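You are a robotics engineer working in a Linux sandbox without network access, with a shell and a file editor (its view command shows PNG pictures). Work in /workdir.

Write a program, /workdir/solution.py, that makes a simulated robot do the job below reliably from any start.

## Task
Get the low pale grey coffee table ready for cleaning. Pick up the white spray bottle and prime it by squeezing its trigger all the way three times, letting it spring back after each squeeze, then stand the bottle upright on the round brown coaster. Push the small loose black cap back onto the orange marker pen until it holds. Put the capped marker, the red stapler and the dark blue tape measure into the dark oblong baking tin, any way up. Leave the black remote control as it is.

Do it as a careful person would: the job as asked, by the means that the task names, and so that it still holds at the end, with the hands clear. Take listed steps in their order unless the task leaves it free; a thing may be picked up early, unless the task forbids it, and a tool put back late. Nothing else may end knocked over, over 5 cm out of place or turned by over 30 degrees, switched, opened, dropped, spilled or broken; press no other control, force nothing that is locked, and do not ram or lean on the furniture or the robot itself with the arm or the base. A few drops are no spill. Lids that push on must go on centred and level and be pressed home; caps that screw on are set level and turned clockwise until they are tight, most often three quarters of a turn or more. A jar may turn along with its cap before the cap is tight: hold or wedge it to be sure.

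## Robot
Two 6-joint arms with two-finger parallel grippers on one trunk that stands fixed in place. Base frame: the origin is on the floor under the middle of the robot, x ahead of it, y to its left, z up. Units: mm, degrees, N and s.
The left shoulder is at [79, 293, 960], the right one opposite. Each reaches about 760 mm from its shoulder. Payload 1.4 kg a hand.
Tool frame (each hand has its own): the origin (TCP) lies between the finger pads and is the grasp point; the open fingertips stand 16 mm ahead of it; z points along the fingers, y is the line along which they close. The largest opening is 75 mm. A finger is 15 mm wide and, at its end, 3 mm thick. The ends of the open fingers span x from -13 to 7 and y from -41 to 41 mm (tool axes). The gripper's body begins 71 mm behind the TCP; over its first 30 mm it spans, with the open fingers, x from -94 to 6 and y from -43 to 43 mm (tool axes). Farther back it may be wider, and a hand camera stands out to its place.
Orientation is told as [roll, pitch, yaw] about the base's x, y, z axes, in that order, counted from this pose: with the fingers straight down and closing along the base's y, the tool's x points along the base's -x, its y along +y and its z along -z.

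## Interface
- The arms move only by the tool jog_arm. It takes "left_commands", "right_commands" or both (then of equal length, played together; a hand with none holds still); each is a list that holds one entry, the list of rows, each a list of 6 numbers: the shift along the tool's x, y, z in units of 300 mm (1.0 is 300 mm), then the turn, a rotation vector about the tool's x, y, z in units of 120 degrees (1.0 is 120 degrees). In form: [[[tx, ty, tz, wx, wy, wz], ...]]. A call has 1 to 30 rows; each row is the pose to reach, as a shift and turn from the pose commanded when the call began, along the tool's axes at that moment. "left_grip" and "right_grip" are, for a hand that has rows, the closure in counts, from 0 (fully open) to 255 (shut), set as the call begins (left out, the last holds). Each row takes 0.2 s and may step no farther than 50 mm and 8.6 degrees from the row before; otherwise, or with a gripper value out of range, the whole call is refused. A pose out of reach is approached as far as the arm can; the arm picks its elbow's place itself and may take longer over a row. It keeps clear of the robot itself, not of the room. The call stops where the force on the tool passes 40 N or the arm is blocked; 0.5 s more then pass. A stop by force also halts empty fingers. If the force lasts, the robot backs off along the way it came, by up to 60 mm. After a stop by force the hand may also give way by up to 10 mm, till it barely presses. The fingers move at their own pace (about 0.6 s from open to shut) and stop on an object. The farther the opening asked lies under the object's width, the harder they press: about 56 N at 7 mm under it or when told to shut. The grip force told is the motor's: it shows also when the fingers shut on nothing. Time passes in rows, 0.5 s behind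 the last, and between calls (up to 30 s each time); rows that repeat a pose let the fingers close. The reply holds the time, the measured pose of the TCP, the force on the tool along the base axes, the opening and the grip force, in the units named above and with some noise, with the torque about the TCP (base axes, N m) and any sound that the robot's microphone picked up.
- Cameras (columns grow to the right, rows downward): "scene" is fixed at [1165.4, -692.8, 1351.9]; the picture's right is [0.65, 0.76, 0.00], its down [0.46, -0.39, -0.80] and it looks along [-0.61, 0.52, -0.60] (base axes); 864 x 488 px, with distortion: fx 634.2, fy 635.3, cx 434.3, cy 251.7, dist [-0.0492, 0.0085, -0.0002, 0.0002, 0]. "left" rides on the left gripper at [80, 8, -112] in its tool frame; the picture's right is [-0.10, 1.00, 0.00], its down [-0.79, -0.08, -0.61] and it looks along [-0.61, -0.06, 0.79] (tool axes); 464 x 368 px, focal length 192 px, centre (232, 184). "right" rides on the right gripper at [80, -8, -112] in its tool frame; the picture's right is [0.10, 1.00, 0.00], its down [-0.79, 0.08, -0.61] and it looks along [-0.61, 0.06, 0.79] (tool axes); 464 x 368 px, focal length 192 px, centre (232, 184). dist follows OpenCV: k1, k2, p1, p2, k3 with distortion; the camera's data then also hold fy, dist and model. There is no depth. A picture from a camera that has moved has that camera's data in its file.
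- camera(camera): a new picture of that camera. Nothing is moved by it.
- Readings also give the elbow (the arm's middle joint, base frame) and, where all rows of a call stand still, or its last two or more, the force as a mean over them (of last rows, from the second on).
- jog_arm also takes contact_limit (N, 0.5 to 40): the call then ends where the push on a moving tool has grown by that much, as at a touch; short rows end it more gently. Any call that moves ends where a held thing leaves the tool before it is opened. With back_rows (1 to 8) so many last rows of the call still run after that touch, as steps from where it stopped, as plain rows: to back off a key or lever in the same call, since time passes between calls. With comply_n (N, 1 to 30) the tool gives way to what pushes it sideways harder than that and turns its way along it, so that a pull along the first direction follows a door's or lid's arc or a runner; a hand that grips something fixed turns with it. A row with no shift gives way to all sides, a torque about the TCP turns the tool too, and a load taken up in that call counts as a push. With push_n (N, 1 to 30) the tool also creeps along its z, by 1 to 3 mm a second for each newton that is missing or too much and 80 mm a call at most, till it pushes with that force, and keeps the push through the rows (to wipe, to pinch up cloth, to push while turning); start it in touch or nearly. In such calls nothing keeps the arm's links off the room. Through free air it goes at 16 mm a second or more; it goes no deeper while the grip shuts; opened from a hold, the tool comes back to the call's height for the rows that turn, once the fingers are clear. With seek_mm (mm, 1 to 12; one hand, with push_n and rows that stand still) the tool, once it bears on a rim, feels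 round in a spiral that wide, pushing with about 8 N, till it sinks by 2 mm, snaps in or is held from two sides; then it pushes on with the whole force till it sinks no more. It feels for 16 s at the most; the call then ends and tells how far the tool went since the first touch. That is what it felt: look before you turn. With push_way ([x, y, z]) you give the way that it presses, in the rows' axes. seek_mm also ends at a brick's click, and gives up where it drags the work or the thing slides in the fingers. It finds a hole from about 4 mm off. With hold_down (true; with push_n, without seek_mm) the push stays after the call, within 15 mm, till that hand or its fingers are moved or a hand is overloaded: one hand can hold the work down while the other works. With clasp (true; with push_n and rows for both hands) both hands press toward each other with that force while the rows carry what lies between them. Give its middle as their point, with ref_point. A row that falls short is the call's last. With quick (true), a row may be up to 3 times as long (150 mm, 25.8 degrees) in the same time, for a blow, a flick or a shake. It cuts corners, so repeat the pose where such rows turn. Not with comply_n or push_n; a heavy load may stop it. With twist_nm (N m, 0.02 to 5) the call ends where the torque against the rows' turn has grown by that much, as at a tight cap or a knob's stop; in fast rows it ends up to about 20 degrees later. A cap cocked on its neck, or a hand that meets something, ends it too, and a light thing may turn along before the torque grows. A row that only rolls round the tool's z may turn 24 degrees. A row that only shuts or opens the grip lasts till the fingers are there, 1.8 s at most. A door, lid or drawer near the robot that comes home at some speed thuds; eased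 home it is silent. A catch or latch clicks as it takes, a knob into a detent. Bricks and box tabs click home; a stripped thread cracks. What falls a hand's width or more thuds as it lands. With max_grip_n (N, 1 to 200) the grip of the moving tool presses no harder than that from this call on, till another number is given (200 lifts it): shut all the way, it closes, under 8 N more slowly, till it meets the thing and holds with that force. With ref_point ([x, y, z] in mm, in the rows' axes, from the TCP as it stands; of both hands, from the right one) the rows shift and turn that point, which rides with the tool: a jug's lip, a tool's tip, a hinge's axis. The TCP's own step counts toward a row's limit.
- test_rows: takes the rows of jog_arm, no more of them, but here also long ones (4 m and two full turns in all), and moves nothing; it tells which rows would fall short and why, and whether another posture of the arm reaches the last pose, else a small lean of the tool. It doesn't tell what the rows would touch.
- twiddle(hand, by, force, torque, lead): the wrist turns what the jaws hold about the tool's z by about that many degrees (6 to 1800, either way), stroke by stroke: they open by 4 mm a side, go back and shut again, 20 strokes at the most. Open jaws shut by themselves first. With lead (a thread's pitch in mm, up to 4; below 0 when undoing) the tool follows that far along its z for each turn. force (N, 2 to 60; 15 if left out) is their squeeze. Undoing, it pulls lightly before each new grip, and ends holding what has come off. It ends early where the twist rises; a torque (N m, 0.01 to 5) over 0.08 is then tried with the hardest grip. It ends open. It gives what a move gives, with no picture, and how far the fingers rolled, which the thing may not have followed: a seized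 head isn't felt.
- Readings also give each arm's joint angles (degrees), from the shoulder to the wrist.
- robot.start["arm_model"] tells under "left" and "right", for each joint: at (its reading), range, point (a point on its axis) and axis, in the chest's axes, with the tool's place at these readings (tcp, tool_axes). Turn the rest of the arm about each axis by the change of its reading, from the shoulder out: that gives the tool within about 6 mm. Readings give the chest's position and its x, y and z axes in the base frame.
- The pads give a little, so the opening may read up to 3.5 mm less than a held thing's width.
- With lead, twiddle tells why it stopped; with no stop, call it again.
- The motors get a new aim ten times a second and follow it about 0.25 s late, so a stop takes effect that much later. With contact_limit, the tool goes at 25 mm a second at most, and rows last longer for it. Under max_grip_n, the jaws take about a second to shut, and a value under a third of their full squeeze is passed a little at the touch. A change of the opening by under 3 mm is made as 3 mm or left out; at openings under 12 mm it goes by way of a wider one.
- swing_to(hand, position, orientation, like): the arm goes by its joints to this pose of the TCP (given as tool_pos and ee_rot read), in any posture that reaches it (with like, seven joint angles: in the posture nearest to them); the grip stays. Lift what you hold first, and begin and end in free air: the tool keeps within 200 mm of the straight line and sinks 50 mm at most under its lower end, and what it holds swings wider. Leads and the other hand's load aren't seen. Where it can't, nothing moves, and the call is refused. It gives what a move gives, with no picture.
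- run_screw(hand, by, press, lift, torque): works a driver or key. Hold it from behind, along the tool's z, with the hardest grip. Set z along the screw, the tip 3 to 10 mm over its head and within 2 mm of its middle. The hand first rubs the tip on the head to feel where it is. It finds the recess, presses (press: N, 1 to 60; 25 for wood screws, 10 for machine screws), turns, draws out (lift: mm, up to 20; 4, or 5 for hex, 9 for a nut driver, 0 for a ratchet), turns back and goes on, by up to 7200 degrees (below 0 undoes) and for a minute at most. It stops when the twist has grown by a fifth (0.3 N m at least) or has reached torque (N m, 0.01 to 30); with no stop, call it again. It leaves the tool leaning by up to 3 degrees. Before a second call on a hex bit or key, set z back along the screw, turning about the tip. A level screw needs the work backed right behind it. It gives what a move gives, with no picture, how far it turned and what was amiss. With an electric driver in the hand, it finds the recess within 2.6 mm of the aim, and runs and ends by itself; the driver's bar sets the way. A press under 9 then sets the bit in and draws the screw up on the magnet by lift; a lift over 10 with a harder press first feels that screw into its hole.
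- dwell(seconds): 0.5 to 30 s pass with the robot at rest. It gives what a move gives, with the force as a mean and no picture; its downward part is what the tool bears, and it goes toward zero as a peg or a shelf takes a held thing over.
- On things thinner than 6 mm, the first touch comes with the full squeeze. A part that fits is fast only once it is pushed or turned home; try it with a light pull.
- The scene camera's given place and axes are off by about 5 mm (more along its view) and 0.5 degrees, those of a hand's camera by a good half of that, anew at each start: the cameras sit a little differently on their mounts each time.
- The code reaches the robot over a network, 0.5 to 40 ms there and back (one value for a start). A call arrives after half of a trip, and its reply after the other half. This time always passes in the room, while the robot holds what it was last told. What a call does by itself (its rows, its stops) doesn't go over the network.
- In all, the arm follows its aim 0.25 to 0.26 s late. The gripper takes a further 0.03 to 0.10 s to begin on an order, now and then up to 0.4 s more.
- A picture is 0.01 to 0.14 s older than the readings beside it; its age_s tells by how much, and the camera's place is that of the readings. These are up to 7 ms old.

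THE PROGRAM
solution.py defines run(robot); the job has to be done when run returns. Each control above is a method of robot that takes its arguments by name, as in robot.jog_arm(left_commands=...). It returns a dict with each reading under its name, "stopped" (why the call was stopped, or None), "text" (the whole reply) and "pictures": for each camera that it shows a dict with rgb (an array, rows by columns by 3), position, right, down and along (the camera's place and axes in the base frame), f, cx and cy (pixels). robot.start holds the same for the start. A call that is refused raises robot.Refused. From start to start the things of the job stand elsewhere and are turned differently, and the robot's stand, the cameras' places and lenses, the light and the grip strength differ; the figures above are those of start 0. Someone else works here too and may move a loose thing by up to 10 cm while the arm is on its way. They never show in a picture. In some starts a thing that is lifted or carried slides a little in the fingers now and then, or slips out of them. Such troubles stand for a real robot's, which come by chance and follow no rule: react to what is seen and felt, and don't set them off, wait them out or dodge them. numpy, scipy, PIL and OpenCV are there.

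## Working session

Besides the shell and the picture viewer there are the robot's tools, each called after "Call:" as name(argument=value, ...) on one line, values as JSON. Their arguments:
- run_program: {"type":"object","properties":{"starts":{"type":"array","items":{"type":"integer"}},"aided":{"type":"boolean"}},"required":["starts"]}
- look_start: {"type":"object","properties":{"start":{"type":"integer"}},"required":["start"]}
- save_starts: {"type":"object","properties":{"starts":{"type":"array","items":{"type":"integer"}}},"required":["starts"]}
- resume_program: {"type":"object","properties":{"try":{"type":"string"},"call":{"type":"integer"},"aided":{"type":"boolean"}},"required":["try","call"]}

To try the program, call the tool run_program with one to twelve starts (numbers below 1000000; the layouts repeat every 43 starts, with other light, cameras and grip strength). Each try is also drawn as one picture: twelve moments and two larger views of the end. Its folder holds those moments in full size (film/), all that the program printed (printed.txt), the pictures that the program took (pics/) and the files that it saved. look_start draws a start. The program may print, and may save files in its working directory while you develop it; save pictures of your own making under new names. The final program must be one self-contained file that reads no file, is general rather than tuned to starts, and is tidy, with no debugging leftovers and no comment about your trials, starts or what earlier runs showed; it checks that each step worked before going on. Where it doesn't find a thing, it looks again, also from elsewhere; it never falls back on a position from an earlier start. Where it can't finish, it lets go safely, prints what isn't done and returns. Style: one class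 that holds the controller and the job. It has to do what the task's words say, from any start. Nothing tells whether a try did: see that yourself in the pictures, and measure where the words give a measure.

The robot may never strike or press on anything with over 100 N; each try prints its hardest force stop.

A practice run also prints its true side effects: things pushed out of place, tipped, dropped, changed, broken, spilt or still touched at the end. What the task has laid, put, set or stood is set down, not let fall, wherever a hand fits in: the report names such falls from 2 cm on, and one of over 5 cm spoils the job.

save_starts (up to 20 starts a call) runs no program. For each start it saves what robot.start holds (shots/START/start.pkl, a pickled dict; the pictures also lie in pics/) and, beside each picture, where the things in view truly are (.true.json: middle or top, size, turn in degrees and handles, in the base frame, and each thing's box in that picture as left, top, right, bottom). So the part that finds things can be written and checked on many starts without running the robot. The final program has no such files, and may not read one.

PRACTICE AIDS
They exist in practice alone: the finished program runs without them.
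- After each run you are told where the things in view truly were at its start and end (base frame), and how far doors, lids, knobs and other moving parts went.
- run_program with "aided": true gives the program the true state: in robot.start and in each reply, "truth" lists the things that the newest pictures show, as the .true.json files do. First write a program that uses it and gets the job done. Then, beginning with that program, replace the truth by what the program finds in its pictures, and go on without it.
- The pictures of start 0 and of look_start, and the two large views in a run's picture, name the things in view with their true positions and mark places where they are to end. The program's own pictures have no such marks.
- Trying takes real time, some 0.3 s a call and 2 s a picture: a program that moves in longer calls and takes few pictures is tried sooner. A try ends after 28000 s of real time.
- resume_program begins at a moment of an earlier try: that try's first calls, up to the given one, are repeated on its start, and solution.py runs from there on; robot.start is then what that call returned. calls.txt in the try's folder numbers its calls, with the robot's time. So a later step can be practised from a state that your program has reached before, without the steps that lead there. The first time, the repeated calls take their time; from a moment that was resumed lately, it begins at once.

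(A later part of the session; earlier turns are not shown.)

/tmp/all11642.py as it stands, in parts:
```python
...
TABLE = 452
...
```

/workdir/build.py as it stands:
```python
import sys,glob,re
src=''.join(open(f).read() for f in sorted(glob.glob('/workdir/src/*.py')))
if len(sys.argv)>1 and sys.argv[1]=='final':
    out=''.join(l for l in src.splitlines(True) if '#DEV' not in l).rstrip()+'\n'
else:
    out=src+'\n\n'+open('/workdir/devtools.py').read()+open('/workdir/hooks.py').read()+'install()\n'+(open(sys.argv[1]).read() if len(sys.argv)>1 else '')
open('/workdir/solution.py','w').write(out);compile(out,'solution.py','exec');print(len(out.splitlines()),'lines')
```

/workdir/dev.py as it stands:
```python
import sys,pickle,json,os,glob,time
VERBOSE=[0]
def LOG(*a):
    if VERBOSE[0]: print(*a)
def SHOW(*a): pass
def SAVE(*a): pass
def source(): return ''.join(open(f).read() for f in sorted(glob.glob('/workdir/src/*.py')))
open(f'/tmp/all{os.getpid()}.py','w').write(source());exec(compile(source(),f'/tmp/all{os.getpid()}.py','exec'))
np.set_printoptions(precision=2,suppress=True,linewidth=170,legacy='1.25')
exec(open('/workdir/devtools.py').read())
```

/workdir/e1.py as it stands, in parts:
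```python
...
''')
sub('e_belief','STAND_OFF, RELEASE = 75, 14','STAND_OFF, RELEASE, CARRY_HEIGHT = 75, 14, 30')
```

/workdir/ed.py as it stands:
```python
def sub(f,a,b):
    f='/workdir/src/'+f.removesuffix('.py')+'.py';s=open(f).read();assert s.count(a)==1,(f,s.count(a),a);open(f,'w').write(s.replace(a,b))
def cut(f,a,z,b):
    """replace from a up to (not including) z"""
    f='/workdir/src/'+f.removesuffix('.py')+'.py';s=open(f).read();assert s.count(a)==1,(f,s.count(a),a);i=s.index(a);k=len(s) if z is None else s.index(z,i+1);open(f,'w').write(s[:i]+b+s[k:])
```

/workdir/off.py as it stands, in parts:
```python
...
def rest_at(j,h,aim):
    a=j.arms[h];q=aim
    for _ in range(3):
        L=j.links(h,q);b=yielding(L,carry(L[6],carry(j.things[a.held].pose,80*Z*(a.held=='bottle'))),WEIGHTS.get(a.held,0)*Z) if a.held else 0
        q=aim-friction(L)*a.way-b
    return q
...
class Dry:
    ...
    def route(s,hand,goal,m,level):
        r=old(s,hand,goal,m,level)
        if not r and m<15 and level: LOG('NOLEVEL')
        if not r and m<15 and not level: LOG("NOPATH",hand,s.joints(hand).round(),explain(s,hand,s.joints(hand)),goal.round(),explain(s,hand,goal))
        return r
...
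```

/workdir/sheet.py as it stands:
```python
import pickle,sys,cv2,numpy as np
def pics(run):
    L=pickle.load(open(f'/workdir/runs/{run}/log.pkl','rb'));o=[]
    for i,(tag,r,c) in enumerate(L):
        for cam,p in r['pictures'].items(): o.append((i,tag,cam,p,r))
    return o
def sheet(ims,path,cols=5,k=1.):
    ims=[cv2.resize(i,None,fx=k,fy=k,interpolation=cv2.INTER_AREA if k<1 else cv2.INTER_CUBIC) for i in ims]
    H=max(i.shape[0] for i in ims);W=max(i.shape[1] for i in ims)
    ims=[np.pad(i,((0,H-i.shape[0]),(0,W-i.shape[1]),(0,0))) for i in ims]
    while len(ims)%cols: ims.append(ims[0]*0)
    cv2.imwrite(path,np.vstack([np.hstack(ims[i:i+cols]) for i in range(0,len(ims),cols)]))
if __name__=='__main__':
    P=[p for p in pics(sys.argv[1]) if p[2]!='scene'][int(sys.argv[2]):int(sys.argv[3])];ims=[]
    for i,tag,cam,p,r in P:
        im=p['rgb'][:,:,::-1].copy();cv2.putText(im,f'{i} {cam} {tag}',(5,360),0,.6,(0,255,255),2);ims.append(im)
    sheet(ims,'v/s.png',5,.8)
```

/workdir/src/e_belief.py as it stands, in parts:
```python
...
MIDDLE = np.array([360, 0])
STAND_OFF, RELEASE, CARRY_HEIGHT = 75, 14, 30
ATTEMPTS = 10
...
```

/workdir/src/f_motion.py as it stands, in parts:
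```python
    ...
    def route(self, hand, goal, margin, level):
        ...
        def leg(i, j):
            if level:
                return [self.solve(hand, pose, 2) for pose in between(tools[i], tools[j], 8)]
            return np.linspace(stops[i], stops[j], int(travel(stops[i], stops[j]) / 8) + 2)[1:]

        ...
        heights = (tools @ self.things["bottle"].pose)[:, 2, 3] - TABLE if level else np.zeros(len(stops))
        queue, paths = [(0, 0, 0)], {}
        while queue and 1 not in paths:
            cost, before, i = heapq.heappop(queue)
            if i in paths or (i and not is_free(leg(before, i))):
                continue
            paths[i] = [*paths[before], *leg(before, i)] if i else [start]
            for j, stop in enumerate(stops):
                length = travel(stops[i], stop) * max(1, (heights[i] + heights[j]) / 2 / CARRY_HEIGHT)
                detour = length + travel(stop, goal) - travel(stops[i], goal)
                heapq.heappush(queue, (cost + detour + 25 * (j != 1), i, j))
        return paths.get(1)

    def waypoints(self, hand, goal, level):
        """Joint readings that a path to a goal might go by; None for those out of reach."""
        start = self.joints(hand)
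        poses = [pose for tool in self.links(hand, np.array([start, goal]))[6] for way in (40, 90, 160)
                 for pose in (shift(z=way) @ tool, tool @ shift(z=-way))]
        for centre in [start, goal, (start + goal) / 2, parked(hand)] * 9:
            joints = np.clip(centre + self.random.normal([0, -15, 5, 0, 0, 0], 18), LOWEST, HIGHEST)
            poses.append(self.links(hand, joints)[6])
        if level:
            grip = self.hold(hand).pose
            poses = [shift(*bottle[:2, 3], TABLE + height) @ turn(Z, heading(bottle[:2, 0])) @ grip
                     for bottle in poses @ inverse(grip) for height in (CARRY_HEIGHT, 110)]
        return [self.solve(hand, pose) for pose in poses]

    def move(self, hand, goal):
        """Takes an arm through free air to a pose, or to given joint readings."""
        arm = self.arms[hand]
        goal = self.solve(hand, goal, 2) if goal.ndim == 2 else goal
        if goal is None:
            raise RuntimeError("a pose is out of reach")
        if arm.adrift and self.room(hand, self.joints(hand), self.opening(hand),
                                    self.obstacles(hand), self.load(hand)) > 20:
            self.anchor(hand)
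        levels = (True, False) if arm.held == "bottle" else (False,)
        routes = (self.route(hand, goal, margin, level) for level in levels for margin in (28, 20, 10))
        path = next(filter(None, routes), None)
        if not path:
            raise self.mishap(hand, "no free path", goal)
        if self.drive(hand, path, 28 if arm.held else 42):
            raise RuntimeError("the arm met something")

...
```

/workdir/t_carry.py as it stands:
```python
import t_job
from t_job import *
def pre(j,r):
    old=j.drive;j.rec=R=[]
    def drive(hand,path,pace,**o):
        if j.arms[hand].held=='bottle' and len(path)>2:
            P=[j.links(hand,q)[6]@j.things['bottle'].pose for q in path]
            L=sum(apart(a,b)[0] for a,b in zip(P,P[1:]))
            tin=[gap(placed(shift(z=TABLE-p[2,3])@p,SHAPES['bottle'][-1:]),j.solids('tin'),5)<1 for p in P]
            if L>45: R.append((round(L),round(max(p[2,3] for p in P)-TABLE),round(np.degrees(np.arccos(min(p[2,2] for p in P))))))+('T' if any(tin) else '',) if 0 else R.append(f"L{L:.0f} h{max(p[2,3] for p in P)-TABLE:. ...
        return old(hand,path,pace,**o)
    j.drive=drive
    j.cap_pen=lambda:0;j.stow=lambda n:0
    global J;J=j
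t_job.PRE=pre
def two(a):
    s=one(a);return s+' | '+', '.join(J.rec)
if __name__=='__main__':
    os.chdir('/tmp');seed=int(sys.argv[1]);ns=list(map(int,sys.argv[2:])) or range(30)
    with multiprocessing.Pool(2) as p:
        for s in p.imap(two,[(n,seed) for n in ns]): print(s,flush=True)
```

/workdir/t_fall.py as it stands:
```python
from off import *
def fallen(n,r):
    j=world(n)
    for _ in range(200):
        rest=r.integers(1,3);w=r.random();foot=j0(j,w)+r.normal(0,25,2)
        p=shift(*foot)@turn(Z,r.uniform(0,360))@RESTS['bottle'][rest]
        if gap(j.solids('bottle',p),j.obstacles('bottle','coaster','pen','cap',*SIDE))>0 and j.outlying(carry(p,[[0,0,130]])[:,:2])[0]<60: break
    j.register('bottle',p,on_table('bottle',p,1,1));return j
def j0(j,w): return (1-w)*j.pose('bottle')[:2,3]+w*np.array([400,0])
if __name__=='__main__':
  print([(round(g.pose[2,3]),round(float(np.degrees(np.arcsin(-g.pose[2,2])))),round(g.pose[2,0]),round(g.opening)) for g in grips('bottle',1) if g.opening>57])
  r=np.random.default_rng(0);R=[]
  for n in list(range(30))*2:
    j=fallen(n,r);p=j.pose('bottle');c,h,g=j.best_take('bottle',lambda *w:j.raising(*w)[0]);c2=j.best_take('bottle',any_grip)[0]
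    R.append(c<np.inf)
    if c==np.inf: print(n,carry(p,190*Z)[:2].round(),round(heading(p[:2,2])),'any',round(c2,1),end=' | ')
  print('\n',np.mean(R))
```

```bash
cd /workdir; sed -i 's/between(tools\[i\], tools\[j\], 8)/between(tools[i], tools[j], 12)/; s|int(travel(stops\[i\], stops\[j\]) / 8) + 2|int(travel(stops[i], stops[j]) / 12) + 2|' src/f_motion.py; python build.py; python - <<'EOF'
s=open('/workdir/t_carry.py').read()
a=s.index("            if L>45");b=s.index("        return old(")
s=s[:a]+'''            H=np.array([p[2,3]-TABLE for p in P]);D=np.array([0]+[np.linalg.norm((a-b)[:2,3]) for a,b in zip(P,P[1:])])
            if L>45: R.append(f"L{L:.0f} high{D[H>45].sum():.0f} h{H.max():.0f} t{np.degrees(np.arccos(min(1,min(p[2,2] for p in P)))):.0f}{' TIN' if any(tin) else ''}")
'''+s[b:]
open('/workdir/t_carry.py','w').write(s)
EOF
OMP_NUM_THREADS=1 timeout 560 python t_carry.py 1
```

```text
2331 lines
 0  20s botL botL botL botL botL botL botL botL botL botL botL botL botL botL botL botL botL botL botL botL Not done: stand the bottle on the coaster; leave the bottle on the coaster ["the bottle isn't on the coaster@stand_bottle", "the bottle isn't on the coaster@check_bottle>stand_bottle"]  | L441 high304 h110 t1 TIN, L318 high189 h110 t0 TIN, L88 high0 h31 t1 TIN, L88 high0 h31 t1 TIN, L88 high0 h31 t1 TIN, L88 high0 h31 t1 TIN, L88 high0 h31 t1 TIN, L88 high0 h31 t1 TIN, L88 high0 h31 t1 TIN, L88 high0 h31 t1 TIN, L88 high0 h31 t1 TIN, L88 high0 h31 t1 TIN, L88 high0 h31 t1 TIN, L88 high0 h31 t1 TIN, L88 high0 h31 t1 TIN, L88 high0 h31 t1 TIN, L88 high0 h31 t1 TIN, L88 high0 h31 t1 TIN, L88 high0 h31 t1 TIN, L88 high0 h31 t1 TIN, L88 high0 h31 t1 TIN
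 1  32s botL botL botL botL botL botL botL botL botL botL botL botL botL botL botL botL botL botL botL botL Not done: stand the bottle on the coaster; leave the bottle on the coaster ["the bottle isn't on the coaster@stand_bottle", "the bottle isn't on the coaster@check_bottle>stand_bottle"]  | L331 high167 h60 t1, L237 high175 h110 t0, L205 high70 h110 t1, L192 high72 h110 t1, L199 high58 h110 t1, L199 high58 h110 t1, L199 high58 h110 t1, L199 high58 h110 t1, L203 high60 h110 t1, L192 high72 h110 t1, L199 high58 h110 t1, L199 high58 h110 t1, L199 high58 h110 t1, L199 high58 h110 t1, L199 high58 h110 t1, L206 high68 h110 t1, L192 high72 h110 t1, L199 high58 h110 t1, L199 high58 h110 t1, L199 high58 h110 t1, L199 high58 h110 t1
 2  13s botL botL botL botL botL botL botL botL botL botL botL botL botL botL botL botL botL botL botL botL Not done: stand the bottle on the coaster; leave the bottle on the coaster ["the bottle isn't on the coaster@stand_bottle", "the bottle isn't on the coaster@check_bottle>stand_bottle"]  | L398 high326 h110 t1 TIN, L225 high174 h110 t0, L60 high0 h31 t1 TIN, L60 high0 h31 t1 TIN, L60 high0 h31 t1 TIN, L60 high0 h31 t1 TIN, L60 high0 h31 t1 TIN, L60 high0 h31 t1 TIN, L60 high0 h31 t1 TIN, L60 high0 h31 t1 TIN, L60 high0 h31 t1 TIN, L60 high0 h31 t1 TIN, L60 high0 h31 t1 TIN, L60 high0 h31 t1 TIN, L60 high0 h31 t1 TIN, L60 high0 h31 t1 TIN, L60 high0 h31 t1 TIN, L60 high0 h31 t1 TIN, L60 high0 h31 t1 TIN, L60 high0 h31 t1 TIN, L60 high0 h31 t1 TIN
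 3   8s botL botL  ["the bottle isn't on the coaster@stand_bottle"]  | L210 high96 h110 t0, L224 high134 h110 t0
 4  68s botL botL botR botR botR botR botR botR botR botR botR botR botR botR botR botR botR botR botR botR botR Not done: stand the bottle on the coaster; leave the bottle on the coaster ["the bottle isn't on the coaster@stand_bottle", "the bottle isn't on the coaster@check_bottle>stand_bottle"]  | L152 high0 h25 t0, L334 high150 h110 t1, L337 high218 h110 t0, L207 high78 h110 t1, L185 high60 h110 t1, L196 high46 h110 t1, L196 high46 h110 t1, L196 high46 h110 t1, L196 high46 h110 t1, L196 high46 h110 t1, L196 high46 h110 t1, L196 high46 h110 t1, L196 high46 h110 t1, L196 high46 h110 t1, L196 high46 h110 t1, L196 high46 h110 t1, L196 high46 h110 t1, L196 high46 h110 t1, L196 high46 h110 t1, L196 high46 h110 t1, L196 high46 h110 t1, L196 high46 h110 t1
 5  13s botL botR botR botR botR botR botR botR botR botR botR botR botR botR botR botR botR botR botR botR Not done: stand the bottle on the coaster; leave the bottle on the coaster ["the bottle isn't on the coaster@stand_bottle", "the bottle isn't on the coaster@check_bottle>stand_bottle"]  | L233 high107 h110 t0, L201 high72 h110 t0
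 6  23s botL botL botL botL botL botL botL botL botL botL botL botL botL botL botL botL botL botL botL botL Not done: stand the bottle on the coaster; leave the bottle on the coaster ["the bottle isn't on the coaster@stand_bottle", "the bottle isn't on the coaster@check_bottle>stand_bottle"]  | L285 high118 h60 t1, L242 high179 h110 t0, L192 high72 h110 t1, L202 high58 h110 t1, L202 high58 h110 t1, L202 high58 h110 t1, L202 high58 h110 t1, L202 high58 h110 t1, L205 high60 h110 t1, L202 high58 h110 t1, L202 high58 h110 t1, L202 high58 h110 t1, L202 high58 h110 t1, L202 high58 h110 t1, L202 high58 h110 t1, L197 high77 h110 t1, L202 high58 h110 t1, L202 high58 h110 t1, L202 high58 h110 t1, L202 high58 h110 t1, L202 high58 h110 t1
 7  22s botL botL botL botL botL botL botL botL botL botL botL botL botL botL botL botL botL botL botL botL Not done: stand the bottle on the coaster; leave the bottle on the coaster ["the bottle isn't on the coaster@stand_bottle", "the bottle isn't on the coaster@check_bottle>stand_bottle"]  | L443 high293 h110 t1 TIN, L237 high176 h110 t0, L196 high53 h110 t1, L196 high53 h110 t1, L196 high53 h110 t1, L196 high53 h110 t1, L196 high53 h110 t1, L196 high53 h110 t1, L199 high55 h110 t1, L196 high53 h110 t1, L196 high53 h110 t1, L196 high53 h110 t1, L196 high53 h110 t1, L196 high53 h110 t1, L196 high53 h110 t1, L196 high53 h110 t1, L243 high69 h110 t1, L196 high53 h110 t1, L196 high53 h110 t1, L196 high53 h110 t1, L196 high53 h110 t1
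 8  18s botL botR botR botR botR botR botR botR botR botR botR botR botR botR botR botR botR botR botR botR Not done: stand the bottle on the coaster; leave the bottle on the coaster ["the bottle isn't on the coaster@stand_bottle", "the bottle isn't on the coaster@check_bottle>stand_bottle"]  | L369 high162 h60 t1, L220 high157 h110 t0, L281 high176 h110 t1, L190 high68 h110 t1, L201 high53 h110 t1, L201 high53 h110 t1, L201 high53 h110 t1, L201 high53 h110 t1, L201 high53 h110 t1, L201 high53 h110 t1, L201 high53 h110 t1, L201 high53 h110 t1, L201 high53 h110 t1, L201 high53 h110 t1, L201 high53 h110 t1, L201 high53 h110 t1, L205 high60 h110 t1, L201 high53 h110 t1, L208 high66 h110 t1, L201 high53 h110 t1, L201 high53 h110 t1
 9  27s botL botL botL botL botL botL botL botL botL botL botL botL botL botL botL botL botL botL botL botL Not done: stand the bottle on the coaster; leave the bottle on the coaster ["the bottle isn't on the coaster@stand_bottle", "the bottle isn't on the coaster@check_bottle>stand_bottle"]  | L461 high292 h110 t1, L247 high189 h110 t0, L194 high75 h110 t1 TIN, L194 high75 h110 t1 TIN, L420 high135 h110 t1 TIN, L194 high75 h110 t1 TIN, L194 high75 h110 t1 TIN, L194 high75 h110 t1 TIN, L326 high92 h110 t1 TIN, L194 high75 h110 t1 TIN, L248 high63 h110 t1 TIN, L194 high75 h110 t1 TIN, L194 high75 h110 t1 TIN, L194 high75 h110 t1 TIN, L194 high75 h110 t1 TIN, L201 high80 h110 t1 TIN, L251 high60 h110 t1 TIN, L196 high76 h110 t1 TIN, L224 high40 h110 t1 TIN, L194 high75 h110 t1 TIN, L194 high75 h110 t1 TIN
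10  22s botL botR botR botR botR botR botR botR botR botR botR botR botR botR botR botR botR botR botR botR Not done: stand the bottle on the coaster; leave the bottle on the coaster ["the bottle isn't on the coaster@stand_bottle", "the bottle isn't on the coaster@check_bottle>stand_bottle"]  | L371 high272 h110 t1, L274 high167 h110 t0, L207 high74 h110 t1, L201 high53 h110 t1, L196 high53 h110 t1, L196 high53 h110 t1, L196 high53 h110 t1, L196 high53 h110 t1, L196 high53 h110 t1, L196 high53 h110 t1, L196 high53 h110 t1, L196 high53 h110 t1, L196 high53 h110 t1, L196 high53 h110 t1, L196 high53 h110 t1, L196 high53 h110 t1, L196 high53 h110 t1, L196 high53 h110 t1, L196 high53 h110 t1, L196 high53 h110 t1, L196 high53 h110 t1
11  21s botR botR botR botR botR botR botR botR botR botR botR botR botR botR botR botR botR botR botR botR Not done: stand the bottle on the coaster; leave the bottle on the coaster ["the bottle isn't on the coaster@stand_bottle", "the bottle isn't on the coaster@check_bottle>stand_bottle"]  | L153 high0 h30 t1, L455 high314 h110 t0 TIN, L184 high58 h110 t1, L179 high50 h110 t1, L179 high50 h110 t1, L179 high50 h110 t1, L179 high50 h110 t1, L179 high50 h110 t1, L179 high50 h110 t1, L179 high50 h110 t1, L179 high50 h110 t1, L179 high50 h110 t1, L179 high50 h110 t1, L179 high50 h110 t1, L179 high50 h110 t1, L179 high50 h110 t1, L179 high50 h110 t1, L179 high50 h110 t1, L179 high50 h110 t1, L179 high50 h110 t1, L179 high50 h110 t1
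12  20s botL botL botL botL botL botL botL botL botL botL botL botL botL botL botL botL botL botL botL botL Not done: stand the bottle on the coaster; leave the bottle on the coaster ["the bottle isn't on the coaster@stand_bottle", "the bottle isn't on the coaster@check_bottle>stand_bottle"]  | L364 high178 h60 t1, L347 high229 h110 t0, L212 high103 h110 t1, L194 high46 h110 t1, L194 high46 h110 t1, L194 high46 h110 t1, L194 high46 h110 t1, L194 high46 h110 t1, L194 high46 h110 t1, L194 high46 h110 t1, L194 high46 h110 t1, L194 high46 h110 t1, L194 high46 h110 t1, L194 high46 h110 t1, L194 high46 h110 t1, L194 high46 h110 t1, L194 high46 h110 t1, L194 high46 h110 t1, L194 high46 h110 t1, L194 high46 h110 t1, L194 high46 h110 t1
13  11s botL botL  ["the bottle isn't on the coaster@stand_bottle"]  | L285 high185 h110 t0, L172 high98 h110 t0, L243 high143 h110 t0
14  27s botR botR botR botR botR botR botR botR botR botR botR botR botR botR botR botR botR botR botR botR Not done: stand the bottle on the coaster; leave the bottle on the coaster ["the bottle isn't on the coaster@stand_bottle", "the bottle isn't on the coaster@check_bottle>stand_bottle"]  | L505 high338 h110 t1, L652 high250 h110 t0, L179 high51 h110 t1, L179 high53 h110 t1, L179 high53 h110 t1, L179 high53 h110 t1, L179 high53 h110 t1, L178 high53 h110 t1, L179 high53 h110 t1, L179 high53 h110 t1, L179 high53 h110 t1, L181 high53 h110 t1, L179 high53 h110 t1, L179 high53 h110 t1, L179 high53 h110 t1, L179 high53 h110 t1, L183 high58 h110 t1, L179 high49 h110 t1, L179 high53 h110 t1, L179 high53 h110 t1, L181 high48 h110 t1
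15  37s botL botR botR botR botR botR botR botR botR botR botR botR botR botR botR botR botR botR botR botR Not done: stand the bottle on the coaster; leave the bottle on the coaster ["the bottle isn't on the coaster@stand_bottle", "the bottle isn't on the coaster@check_bottle>stand_bottle"]  | L366 high237 h110 t1 TIN, L215 high150 h110 t0, L184 high56 h110 t0, L187 high68 h110 t1, L176 high51 h110 t1, L176 high51 h110 t1, L176 high51 h110 t1, L176 high51 h110 t1, L176 high51 h110 t1, L176 high51 h110 t1, L176 high51 h110 t1, L176 high51 h110 t1, L176 high51 h110 t1, L176 high51 h110 t1, L176 high51 h110 t1, L176 high51 h110 t1, L176 high51 h110 t1, L176 high51 h110 t1, L176 high51 h110 t1, L176 high51 h110 t1, L176 high51 h110 t1
16  26s botL botL botL botL botL botL botL botL botL botL botL botL botL botL botL botL botL botL botL botL Not done: stand the bottle on the coaster; leave the bottle on the coaster ["the bottle isn't on the coaster@stand_bottle", "the bottle isn't on the coaster@check_bottle>stand_bottle"]  | L326 high262 h110 t1 TIN, L250 high196 h110 t0 TIN, L227 high28 h110 t1 TIN, L227 high28 h110 t1 TIN, L227 high28 h110 t1 TIN, L227 high28 h110 t1 TIN, L227 high28 h110 t1 TIN, L227 high28 h110 t1 TIN, L92 high0 h31 t1 TIN, L227 high28 h110 t1 TIN, L227 high28 h110 t1 TIN, L227 high28 h110 t1 TIN, L227 high28 h110 t1 TIN, L227 high28 h110 t1 TIN, L227 high28 h110 t1 TIN, L227 high28 h110 t1 TIN, L227 high28 h110 t1 TIN, L227 high28 h110 t1 TIN, L227 high28 h110 t1 TIN, L227 high28 h110 t1 TIN, L227 high28 h110 t1 TIN
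17  19s botR botR botR botR botR botR botR botR botR botR botR botR botR botR botR botR botR botR botR botR Not done: stand the bottle on the coaster; leave the bottle on the coaster ["the bottle isn't on the coaster@stand_bottle", "the bottle isn't on the coaster@check_bottle>stand_bottle"]  | L240 high153 h110 t1 TIN, L431 high352 h110 t0 TIN, L195 high76 h110 t1, L194 high75 h110 t1, L194 high75 h110 t1, L194 high75 h110 t1, L194 high75 h110 t1, L194 high75 h110 t1, L206 high65 h110 t1, L194 high75 h110 t1, L194 high75 h110 t1, L194 high75 h110 t1, L194 high75 h110 t1, L194 high75 h110 t1, L194 high75 h110 t1, L207 high69 h110 t1, L194 high75 h110 t1, L201 high62 h110 t1, L194 high75 h110 t1, L194 high75 h110 t1, L194 high75 h110 t1
18  20s botL botR botR botR botR botR botR botR botR botR botR botR botR botR botR botR botR botR botR botR Not done: stand the bottle on the coaster; leave the bottle on the coaster ["the bottle isn't on the coaster@stand_bottle", "the bottle isn't on the coaster@check_bottle>stand_bottle"]  | L387 high164 h60 t1, L204 high135 h110 t0, L214 high85 h110 t1, L204 high53 h110 t1, L196 high53 h110 t1, L196 high53 h110 t1, L196 high53 h110 t1, L196 high53 h110 t1, L196 high53 h110 t1, L196 high53 h110 t1, L196 high53 h110 t1, L196 high53 h110 t1, L196 high53 h110 t1, L196 high53 h110 t1, L196 high53 h110 t1, L196 high53 h110 t1, L196 high53 h110 t1, L196 high53 h110 t1, L196 high53 h110 t1, L196 high53 h110 t1, L196 high53 h110 t1
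19  27s botL botL botL botL botL botL botL botL botL botL botL botL botL botL botL botL botL botL botL botL Not done: stand the bottle on the coaster; leave the bottle on the coaster ["the bottle isn't on the coaster@stand_bottle", "the bottle isn't on the coaster@check_bottle>stand_bottle"]  | L365 high251 h110 t1 TIN, L274 high172 h110 t0, L192 high72 h110 t1, L192 high72 h110 t1, L192 high72 h110 t1, L192 high72 h110 t1, L192 high72 h110 t1, L192 high72 h110 t1, L192 high72 h110 t1, L192 high72 h110 t1, L192 high72 h110 t1, L192 high72 h110 t1, L192 high72 h110 t1, L192 high72 h110 t1, L192 high72 h110 t1, L192 high72 h110 t1, L192 high72 h110 t1, L192 high72 h110 t1, L192 high72 h110 t1, L192 high72 h110 t1, L192 high72 h110 t1
20  22s botR botR botR botR botR botR botR botR botR botR botR botR botR botR botR botR botR botR botR botR Not done: stand the bottle on the coaster; leave the bottle on the coaster ["the bottle isn't on the coaster@stand_bottle", "the bottle isn't on the coaster@check_bottle>stand_bottle"]  | L294 high0 h30 t1, L508 high139 h110 t0, L185 high60 h110 t1, L196 high46 h110 t1, L196 high46 h110 t1, L196 high46 h110 t1, L196 high46 h110 t1, L196 high46 h110 t1, L197 high47 h110 t1, L196 high46 h110 t1, L196 high46 h110 t1, L196 high46 h110 t1, L196 high46 h110 t1, L196 high46 h110 t1, L196 high46 h110 t1, L196 high46 h110 t1, L196 high46 h110 t1, L196 high46 h110 t1, L196 high46 h110 t1, L196 high46 h110 t1, L196 high46 h110 t1
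21  46s botL botL botR botR botR botR botR botR botR botR botR botR botR botR botR botR botR botR botR botR Not done: stand the bottle on the coaster; leave the bottle on the coaster ["the bottle isn't on the coaster@stand_bottle", "the bottle isn't on the coaster@check_bottle>stand_bottle"]  | L477 high406 h110 t0, L302 high169 h110 t0, L213 high80 h110 t1, L212 high84 h110 t1, L191 high71 h110 t1, L202 high58 h110 t1, L202 high58 h110 t1, L202 high58 h110 t1, L202 high58 h110 t1, L202 high58 h110 t1, L202 high58 h110 t1, L202 high58 h110 t1, L202 high58 h110 t1, L202 high58 h110 t1, L197 high77 h110 t1, L202 high58 h110 t1, L202 high58 h110 t1, L202 high58 h110 t1, L202 high58 h110 t1, L202 high58 h110 t1, L202 high58 h110 t1
22  21s botL botR botR botR botR botR botR botR botR botR botR botR botR botR botR botR botR botR botR botR Not done: stand the bottle on the coaster; leave the bottle on the coaster ["the bottle isn't on the coaster@stand_bottle", "the bottle isn't on the coaster@check_bottle>stand_bottle"]  | L471 high147 h110 t1, L247 high149 h110 t0, L196 high74 h110 t1, L178 high53 h110 t1, L178 high53 h110 t1, L178 high53 h110 t1, L178 high53 h110 t1, L177 high52 h110 t1, L178 high53 h110 t1, L178 high53 h110 t1, L178 high53 h110 t1, L179 high48 h110 t1, L178 high53 h110 t1, L178 high53 h110 t1, L178 high53 h110 t1, L178 high53 h110 t1, L182 high57 h110 t1, L178 high53 h110 t1, L178 high53 h110 t1, L178 high53 h110 t1, L180 high47 h110 t1
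23  16s botL botR botR botR botR botR botR botR botR botR botR botR botR botR botR botR botR botR botR botR Not done: stand the bottle on the coaster; leave the bottle on the coaster ["the bottle isn't on the coaster@stand_bottle", "the bottle isn't on the coaster@check_bottle>stand_bottle"]  | L434 high379 h110 t1, L122 high75 h105 t0, L109 high0 h31 t1 TIN, L193 high36 h110 t1, L193 high36 h110 t1, L193 high36 h110 t1, L193 high36 h110 t1, L193 high36 h110 t1, L193 high36 h110 t1, L193 high36 h110 t1, L193 high36 h110 t1, L193 high36 h110 t1, L193 high36 h110 t1, L193 high36 h110 t1, L193 high36 h110 t1, L193 high36 h110 t1, L193 high36 h110 t1, L193 high36 h110 t1, L193 high36 h110 t1, L193 high36 h110 t1, L193 high36 h110 t1
24  20s botR botR botR botR botR botR botR botR botR botR botR botR botR botR botR botR botR botR botR botR Not done: stand the bottle on the coaster; leave the bottle on the coaster ["the bottle isn't on the coaster@stand_bottle", "the bottle isn't on the coaster@check_bottle>stand_bottle"]  | L295 high246 h110 t1 TIN, L395 high342 h110 t0 TIN, L172 high33 h110 t0, L172 high33 h110 t0, L172 high33 h110 t0, L183 high64 h110 t0, L172 high33 h110 t0, L176 high52 h110 t0, L172 high33 h110 t0, L172 high33 h110 t0, L172 high33 h110 t0, L182 high61 h110 t0, L172 high33 h110 t0, L172 high33 h110 t0, L170 high32 h110 t0, L208 high99 h110 t0, L172 high33 h110 t0, L172 high33 h110 t0, L172 high33 h110 t0, L172 high33 h110 t0
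25  19s botR botR botR botR botR botR botR botR botR botR botR botR botR botR botR botR botR botR botR botR Not done: stand the bottle on the coaster; leave the bottle on the coaster ["the bottle isn't on the coaster@stand_bottle", "the bottle isn't on the coaster@check_bottle>stand_bottle"]  | L224 high168 h110 t1 TIN, L290 high231 h110 t0 TIN, L193 high46 h110 t1, L193 high46 h110 t1, L193 high46 h110 t1, L193 high46 h110 t1, L193 high46 h110 t1, L193 high46 h110 t1, L193 high46 h110 t1, L193 high46 h110 t1, L193 high46 h110 t1, L193 high46 h110 t1, L193 high46 h110 t1, L193 high46 h110 t1, L193 high46 h110 t1, L193 high46 h110 t1, L232 high61 h110 t1, L193 high46 h110 t1, L193 high46 h110 t1, L193 high46 h110 t1, L193 high46 h110 t1
26  29s botR botR botR botR botR botR botR botR botR botR botR botR botR botR botR botR botR botR botR botR Not done: stand the bottle on the coaster; leave the bottle on the coaster ["the bottle isn't on the coaster@stand_bottle", "the bottle isn't on the coaster@check_bottle>stand_bottle"]  | L555 high400 h110 t1, L687 high540 h110 t0 TIN, L179 high54 h110 t1, L179 high49 h110 t1, L179 high49 h110 t1, L179 high49 h110 t1, L179 high49 h110 t1, L179 high49 h110 t1, L179 high54 h110 t1, L179 high49 h110 t1, L179 high49 h110 t1, L179 high49 h110 t1, L179 high49 h110 t1, L179 high49 h110 t1, L179 high49 h110 t1, L183 high60 h110 t1, L179 high50 h110 t1, L179 high49 h110 t1, L179 high49 h110 t1, L179 high49 h110 t1, L179 high49 h110 t1
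27  30s botL botL botL botL botL botL botL botL botL botL botL botL botL botL botL botL botL botL botL botL Not done: stand the bottle on the coaster; leave the bottle on the coaster ["the bottle isn't on the coaster@stand_bottle", "the bottle isn't on the coaster@check_bottle>stand_bottle"]  | L320 high184 h110 t1 TIN, L278 high220 h110 t0, L203 high53 h110 t1, L203 high53 h110 t1, L203 high53 h110 t1, L203 high53 h110 t1, L203 high53 h110 t1, L203 high53 h110 t1, L205 high54 h110 t1, L203 high53 h110 t1, L203 high53 h110 t1, L203 high53 h110 t1, L203 high53 h110 t1, L203 high53 h110 t1, L203 high53 h110 t1, L203 high53 h110 t1, L203 high53 h110 t1, L203 high53 h110 t1, L203 high53 h110 t1, L203 high53 h110 t1, L203 high53 h110 t1
28  18s botR botR botR botR botR botR botR botR botR botR botR botR botR botR botR botR botR botR botR botR Not done: stand the bottle on the coaster; leave the bottle on the coaster ["the bottle isn't on the coaster@stand_bottle", "the bottle isn't on the coaster@check_bottle>stand_bottle"]  | L323 high0 h60 t1, L502 high362 h110 t0, L200 high88 h110 t1, L178 high53 h110 t1, L178 high52 h110 t1, L178 high52 h110 t1, L178 high52 h110 t1, L178 high52 h110 t1, L176 high49 h110 t1, L178 high52 h110 t1, L178 high52 h110 t1, L178 high52 h110 t1, L178 high52 h110 t1, L178 high52 h110 t1, L178 high52 h110 t1, L181 high61 h110 t1, L178 high53 h110 t1, L178 high52 h110 t1, L178 high52 h110 t1, L189 high67 h110 t1, L185 high52 h110 t1
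29  24s botL botL botL botL botL botL botL botL botL botL botL botL botL botL botL botL botL botL botL botL Not done: stand the bottle on the coaster; leave the bottle on the coaster ["the bottle isn't on the coaster@stand_bottle", "the bottle isn't on the coaster@check_bottle>stand_bottle"]  | L586 high503 h110 t1, L311 high244 h105 t0, L204 high53 h110 t1, L204 high53 h110 t1, L204 high53 h110 t1, L204 high53 h110 t1, L204 high53 h110 t1, L204 high53 h110 t1, L205 high54 h110 t1, L204 high53 h110 t1, L204 high53 h110 t1, L204 high53 h110 t1, L204 high53 h110 t1, L204 high53 h110 t1, L204 high53 h110 t1, L204 high53 h110 t1, L204 high53 h110 t1, L204 high53 h110 t1, L204 high53 h110 t1, L204 high53 h110 t1, L204 high53 h110 t1
```

```bash
cd /workdir; python - <<'EOF'
from ed import *
s=open('/workdir/off.py').read()
s=s.replace("if a.held else 0\n","if a.held and a.way.any() else 0\n")
open('/workdir/off.py','w').write(s)
s=open('/workdir/t_carry.py').read()
s=s.replace("H>45","H>50").replace("return s+' | '+', '.join(J.rec)","return s[:60]+' | '+', '.join(J.rec[:3])")
open('/workdir/t_carry.py','w').write(s)
sub('f_motion','for height in (CARRY_HEIGHT, 110)]','for height in CARRY_HEIGHTS]')
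sub('f_motion','/ 2 / CARRY_HEIGHT)','/ 2 / CARRY_HEIGHTS[0])')
sub('e_belief','STAND_OFF, RELEASE, CARRY_HEIGHT = 75, 14, 30','STAND_OFF, RELEASE = 75, 14\nCARRY_HEIGHTS = 30, 45, 105')
sub('f_motion','''        levels = (True, False) if arm.held == "bottle" else (False,)
        routes = (self.route(hand, goal, margin, level) for level in levels for margin in (28, 20, 10))
        path = next(filter(None, routes), None)
''','''        ways = [(22, True), (14, True)] * (arm.held == "bottle") + [(28, False), (20, False), (10, False)]
        path = next(filter(None, (self.route(hand, goal, *way) for way in ways)), None)
''')
EOF
python build.py; OMP_NUM_THREADS=1 timeout 560 python t_carry.py 1 | cut -c1-130
```

```text
2331 lines
 0  18s botL    | L431 high304 h105 t1 TIN, L308 high189 h105 t0 TIN
 1  13s botL    | L325 high89 h60 t1, L202 high0 h59 t0
 2   9s botL    | L393 high324 h105 t1 TIN, L262 high123 h105 t0
 3   8s botL    | L91 high0 h45 t0, L161 high0 h45 t0
 4  45s botL botL    | L152 high0 h25 t0, L359 high105 h105 t1, L310 high243 h105 t0
 5   3s botL    | L132 high0 h31 t0
 6   5s botL    | L299 high0 h60 t1, L158 high0 h60 t0
 7   5s botL    | L447 high0 h60 t1, L207 high0 h60 t0
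 8   4s botL    | L315 high0 h60 t1, L195 high0 h59 t0
 9   4s botL    | L409 high0 h60 t1, L193 high0 h60 t0
10  12s botL    | L693 high386 h105 t1 TIN, L361 high155 h105 t0
11   6s botR    | L142 high0 h30 t1, L443 high0 h31 t0
12   2s botL    | L358 high107 h60 t1, L288 high95 h60 t0
13   6s botL    | L241 high0 h60 t0, L82 high0 h60 t0
14   7s botR    | L459 high182 h105 t1, L642 high96 h105 t0
15  22s botL    | L354 high0 h60 t1, L165 high54 h60 t0
16   5s botL    | L322 high258 h105 t1 TIN, L270 high154 h105 t0 TIN
17   3s botR    | L235 high153 h105 t1 TIN, L376 high331 h105 t0 TIN
18   3s botL    | L401 high0 h60 t1, L161 high0 h60 t0
19  10s botL    | L404 high284 h105 t1 TIN, L212 high67 h60 t0
20   4s botR    | L294 high0 h30 t1, L407 high0 h31 t0
21  30s botL    | L414 high109 h105 t0, L304 high169 h104 t0
22   8s botL    | L512 high130 h105 t1, L169 high0 h60 t0
23   5s botL    | L414 high224 h105 t1, L171 high0 h105 t0
24  10s botR    | L292 high238 h105 t1 TIN, L391 high333 h105 t0 TIN
25  11s botR    | L245 high117 h105 t1 TIN, L334 high93 h105 t0 TIN
26  18s botR    | L519 high0 h30 t1, L678 high540 h105 t0 TIN
27  17s botL    | L396 high183 h105 t1, L310 high144 h105 t0
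28   4s botR    | L323 high0 h60 t1, L510 high0 h60 t0
29   5s botL    | L513 high278 h105 t1, L311 high221 h105 t0
```

```bash
cd /workdir; OMP_NUM_THREADS=1 timeout 500 python t_fall.py 2>&1 | cut -c1-2600; grep -nE "^(LOWEST|HIGHEST|STIFFNESS|MOST_SAG)" src/*; grep -E "raise|TROUBLE" runs/0*/log.txt | grep -E " raise " | head
```

```text
[(190, 10, 1, 58), (190, 30, 1, 58), (190, 39, 1, 58), (190, 0, -1, 58), (190, -10, -1, 58), (190, -20, -1, 58), (190, -30, -1, 58)]
0 [747. -56.] -57 any inf | 2 [672. 234.] 33 any inf | 3 [489. 161.] 58 any 0.1 | 4 [805. 107.] 9 any inf | 7 [613. -56.] -20 any inf | 8 [709. -66.] -62 any inf | 9 [579.  52.] -100 any inf | 10 [628. -56.] -91 any inf | 11 [ 646. -107.] -24 any inf | 12 [702. 232.] 11 any inf | 13 [197.  50.] 131 any 3.9 | 14 [765. -33.] 1 any inf | 15 [676.  17.] -9 any inf | 16 [601. 354.] 84 any inf | 17 [762. -37.] -31 any inf | 19 [ 510. -165.] -58 any 0.2 | 20 [ 720. -249.] -59 any inf | 21 [656. -39.] -61 any inf | 22 [726. 194.] 37 any inf | 23 [205. -56.] -160 any 4.7 | 24 [ 561. -276.] -78 any inf | 27 [655.  42.] -29 any inf | 28 [ 643. -194.] -23 any inf | 0 [694. 240.] 61 any inf | 1 [727. -51.] -62 any inf | 2 [626.  55.] 2 any inf | 4 [767. 181.] 39 any inf | 5 [ 585. -169.] -66 any inf | 6 [793. 174.] 24 any inf | 7 [646. -21.] -84 any inf | 8 [ 484. -105.] -112 any 0.2 | 9 [653.  -7.] -84 any inf | 11 [ 688. -114.] -25 any inf | 12 [535. -15.] -102 any 4.6 | 14 [ 686. -209.] -51 any inf | 15 [ 542. -113.] -89 any inf | 16 [717. 133.] -14 any inf | 17 [ 683. -134.] -63 any inf | 18 [381. -57.] -144 any 0.0 | 19 [635. -18.] -63 any inf | 20 [ 592. -292.] -82 any inf | 21 [730. -17.] -32 any inf | 23 [596. 145.] 99 any inf | 24 [ 644. -142.] -16 any inf | 25 [ 637. -175.] -40 any inf | 26 [ 608. -384.]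 -109 any inf | 27 [656. -44.] -14 any inf | 28 [ 629. -270.] -63 any inf | 
 0.2
src/b_arm.py:8:LOWEST = np.array([-110, -84, 23, -85, -83, -115])
src/b_arm.py:9:HIGHEST = np.array([110, 119, 165, 85, 83, 115])
src/b_arm.py:10:STIFFNESS = np.array([80, 80, 80, 10, 10, 10]) * 1000 * RAD  # N mm a degree
src/b_arm.py:11:MOST_SAG = np.array([1, 4, 4, 12, 8, 3])
```

```bash
cd /workdir; OMP_NUM_THREADS=1 timeout 570 python t_job.py 5 0 1 2 3 4 5 6 10 13 19 21 22 23 24 | cut -c1-220
```

```text
 0  35s botL penR capL staR tapL   
 1  50s botL penR capL marL staR tapL   
 2  26s botL penR capL marL staL tapL   
 3  48s botR penL penR capL staL staR tapR   
 4  29s botL botR penR capL marL staR tapL   
 5  28s botL penR penL capR staR tapL   
 6  32s botL penR capL marL staR staL tapL   
10  34s botL penR capL marL staR tapL   
13  32s botR capL penL capR marR staL tapR   
19  22s botL penR capL staR tapL   
21  25s botL penL capR staR tapL   
22  21s botL penR capL staR tapL   
23  28s botL penR capL staR tapL   
24  40s botR penR penL capR staR tapL   
```

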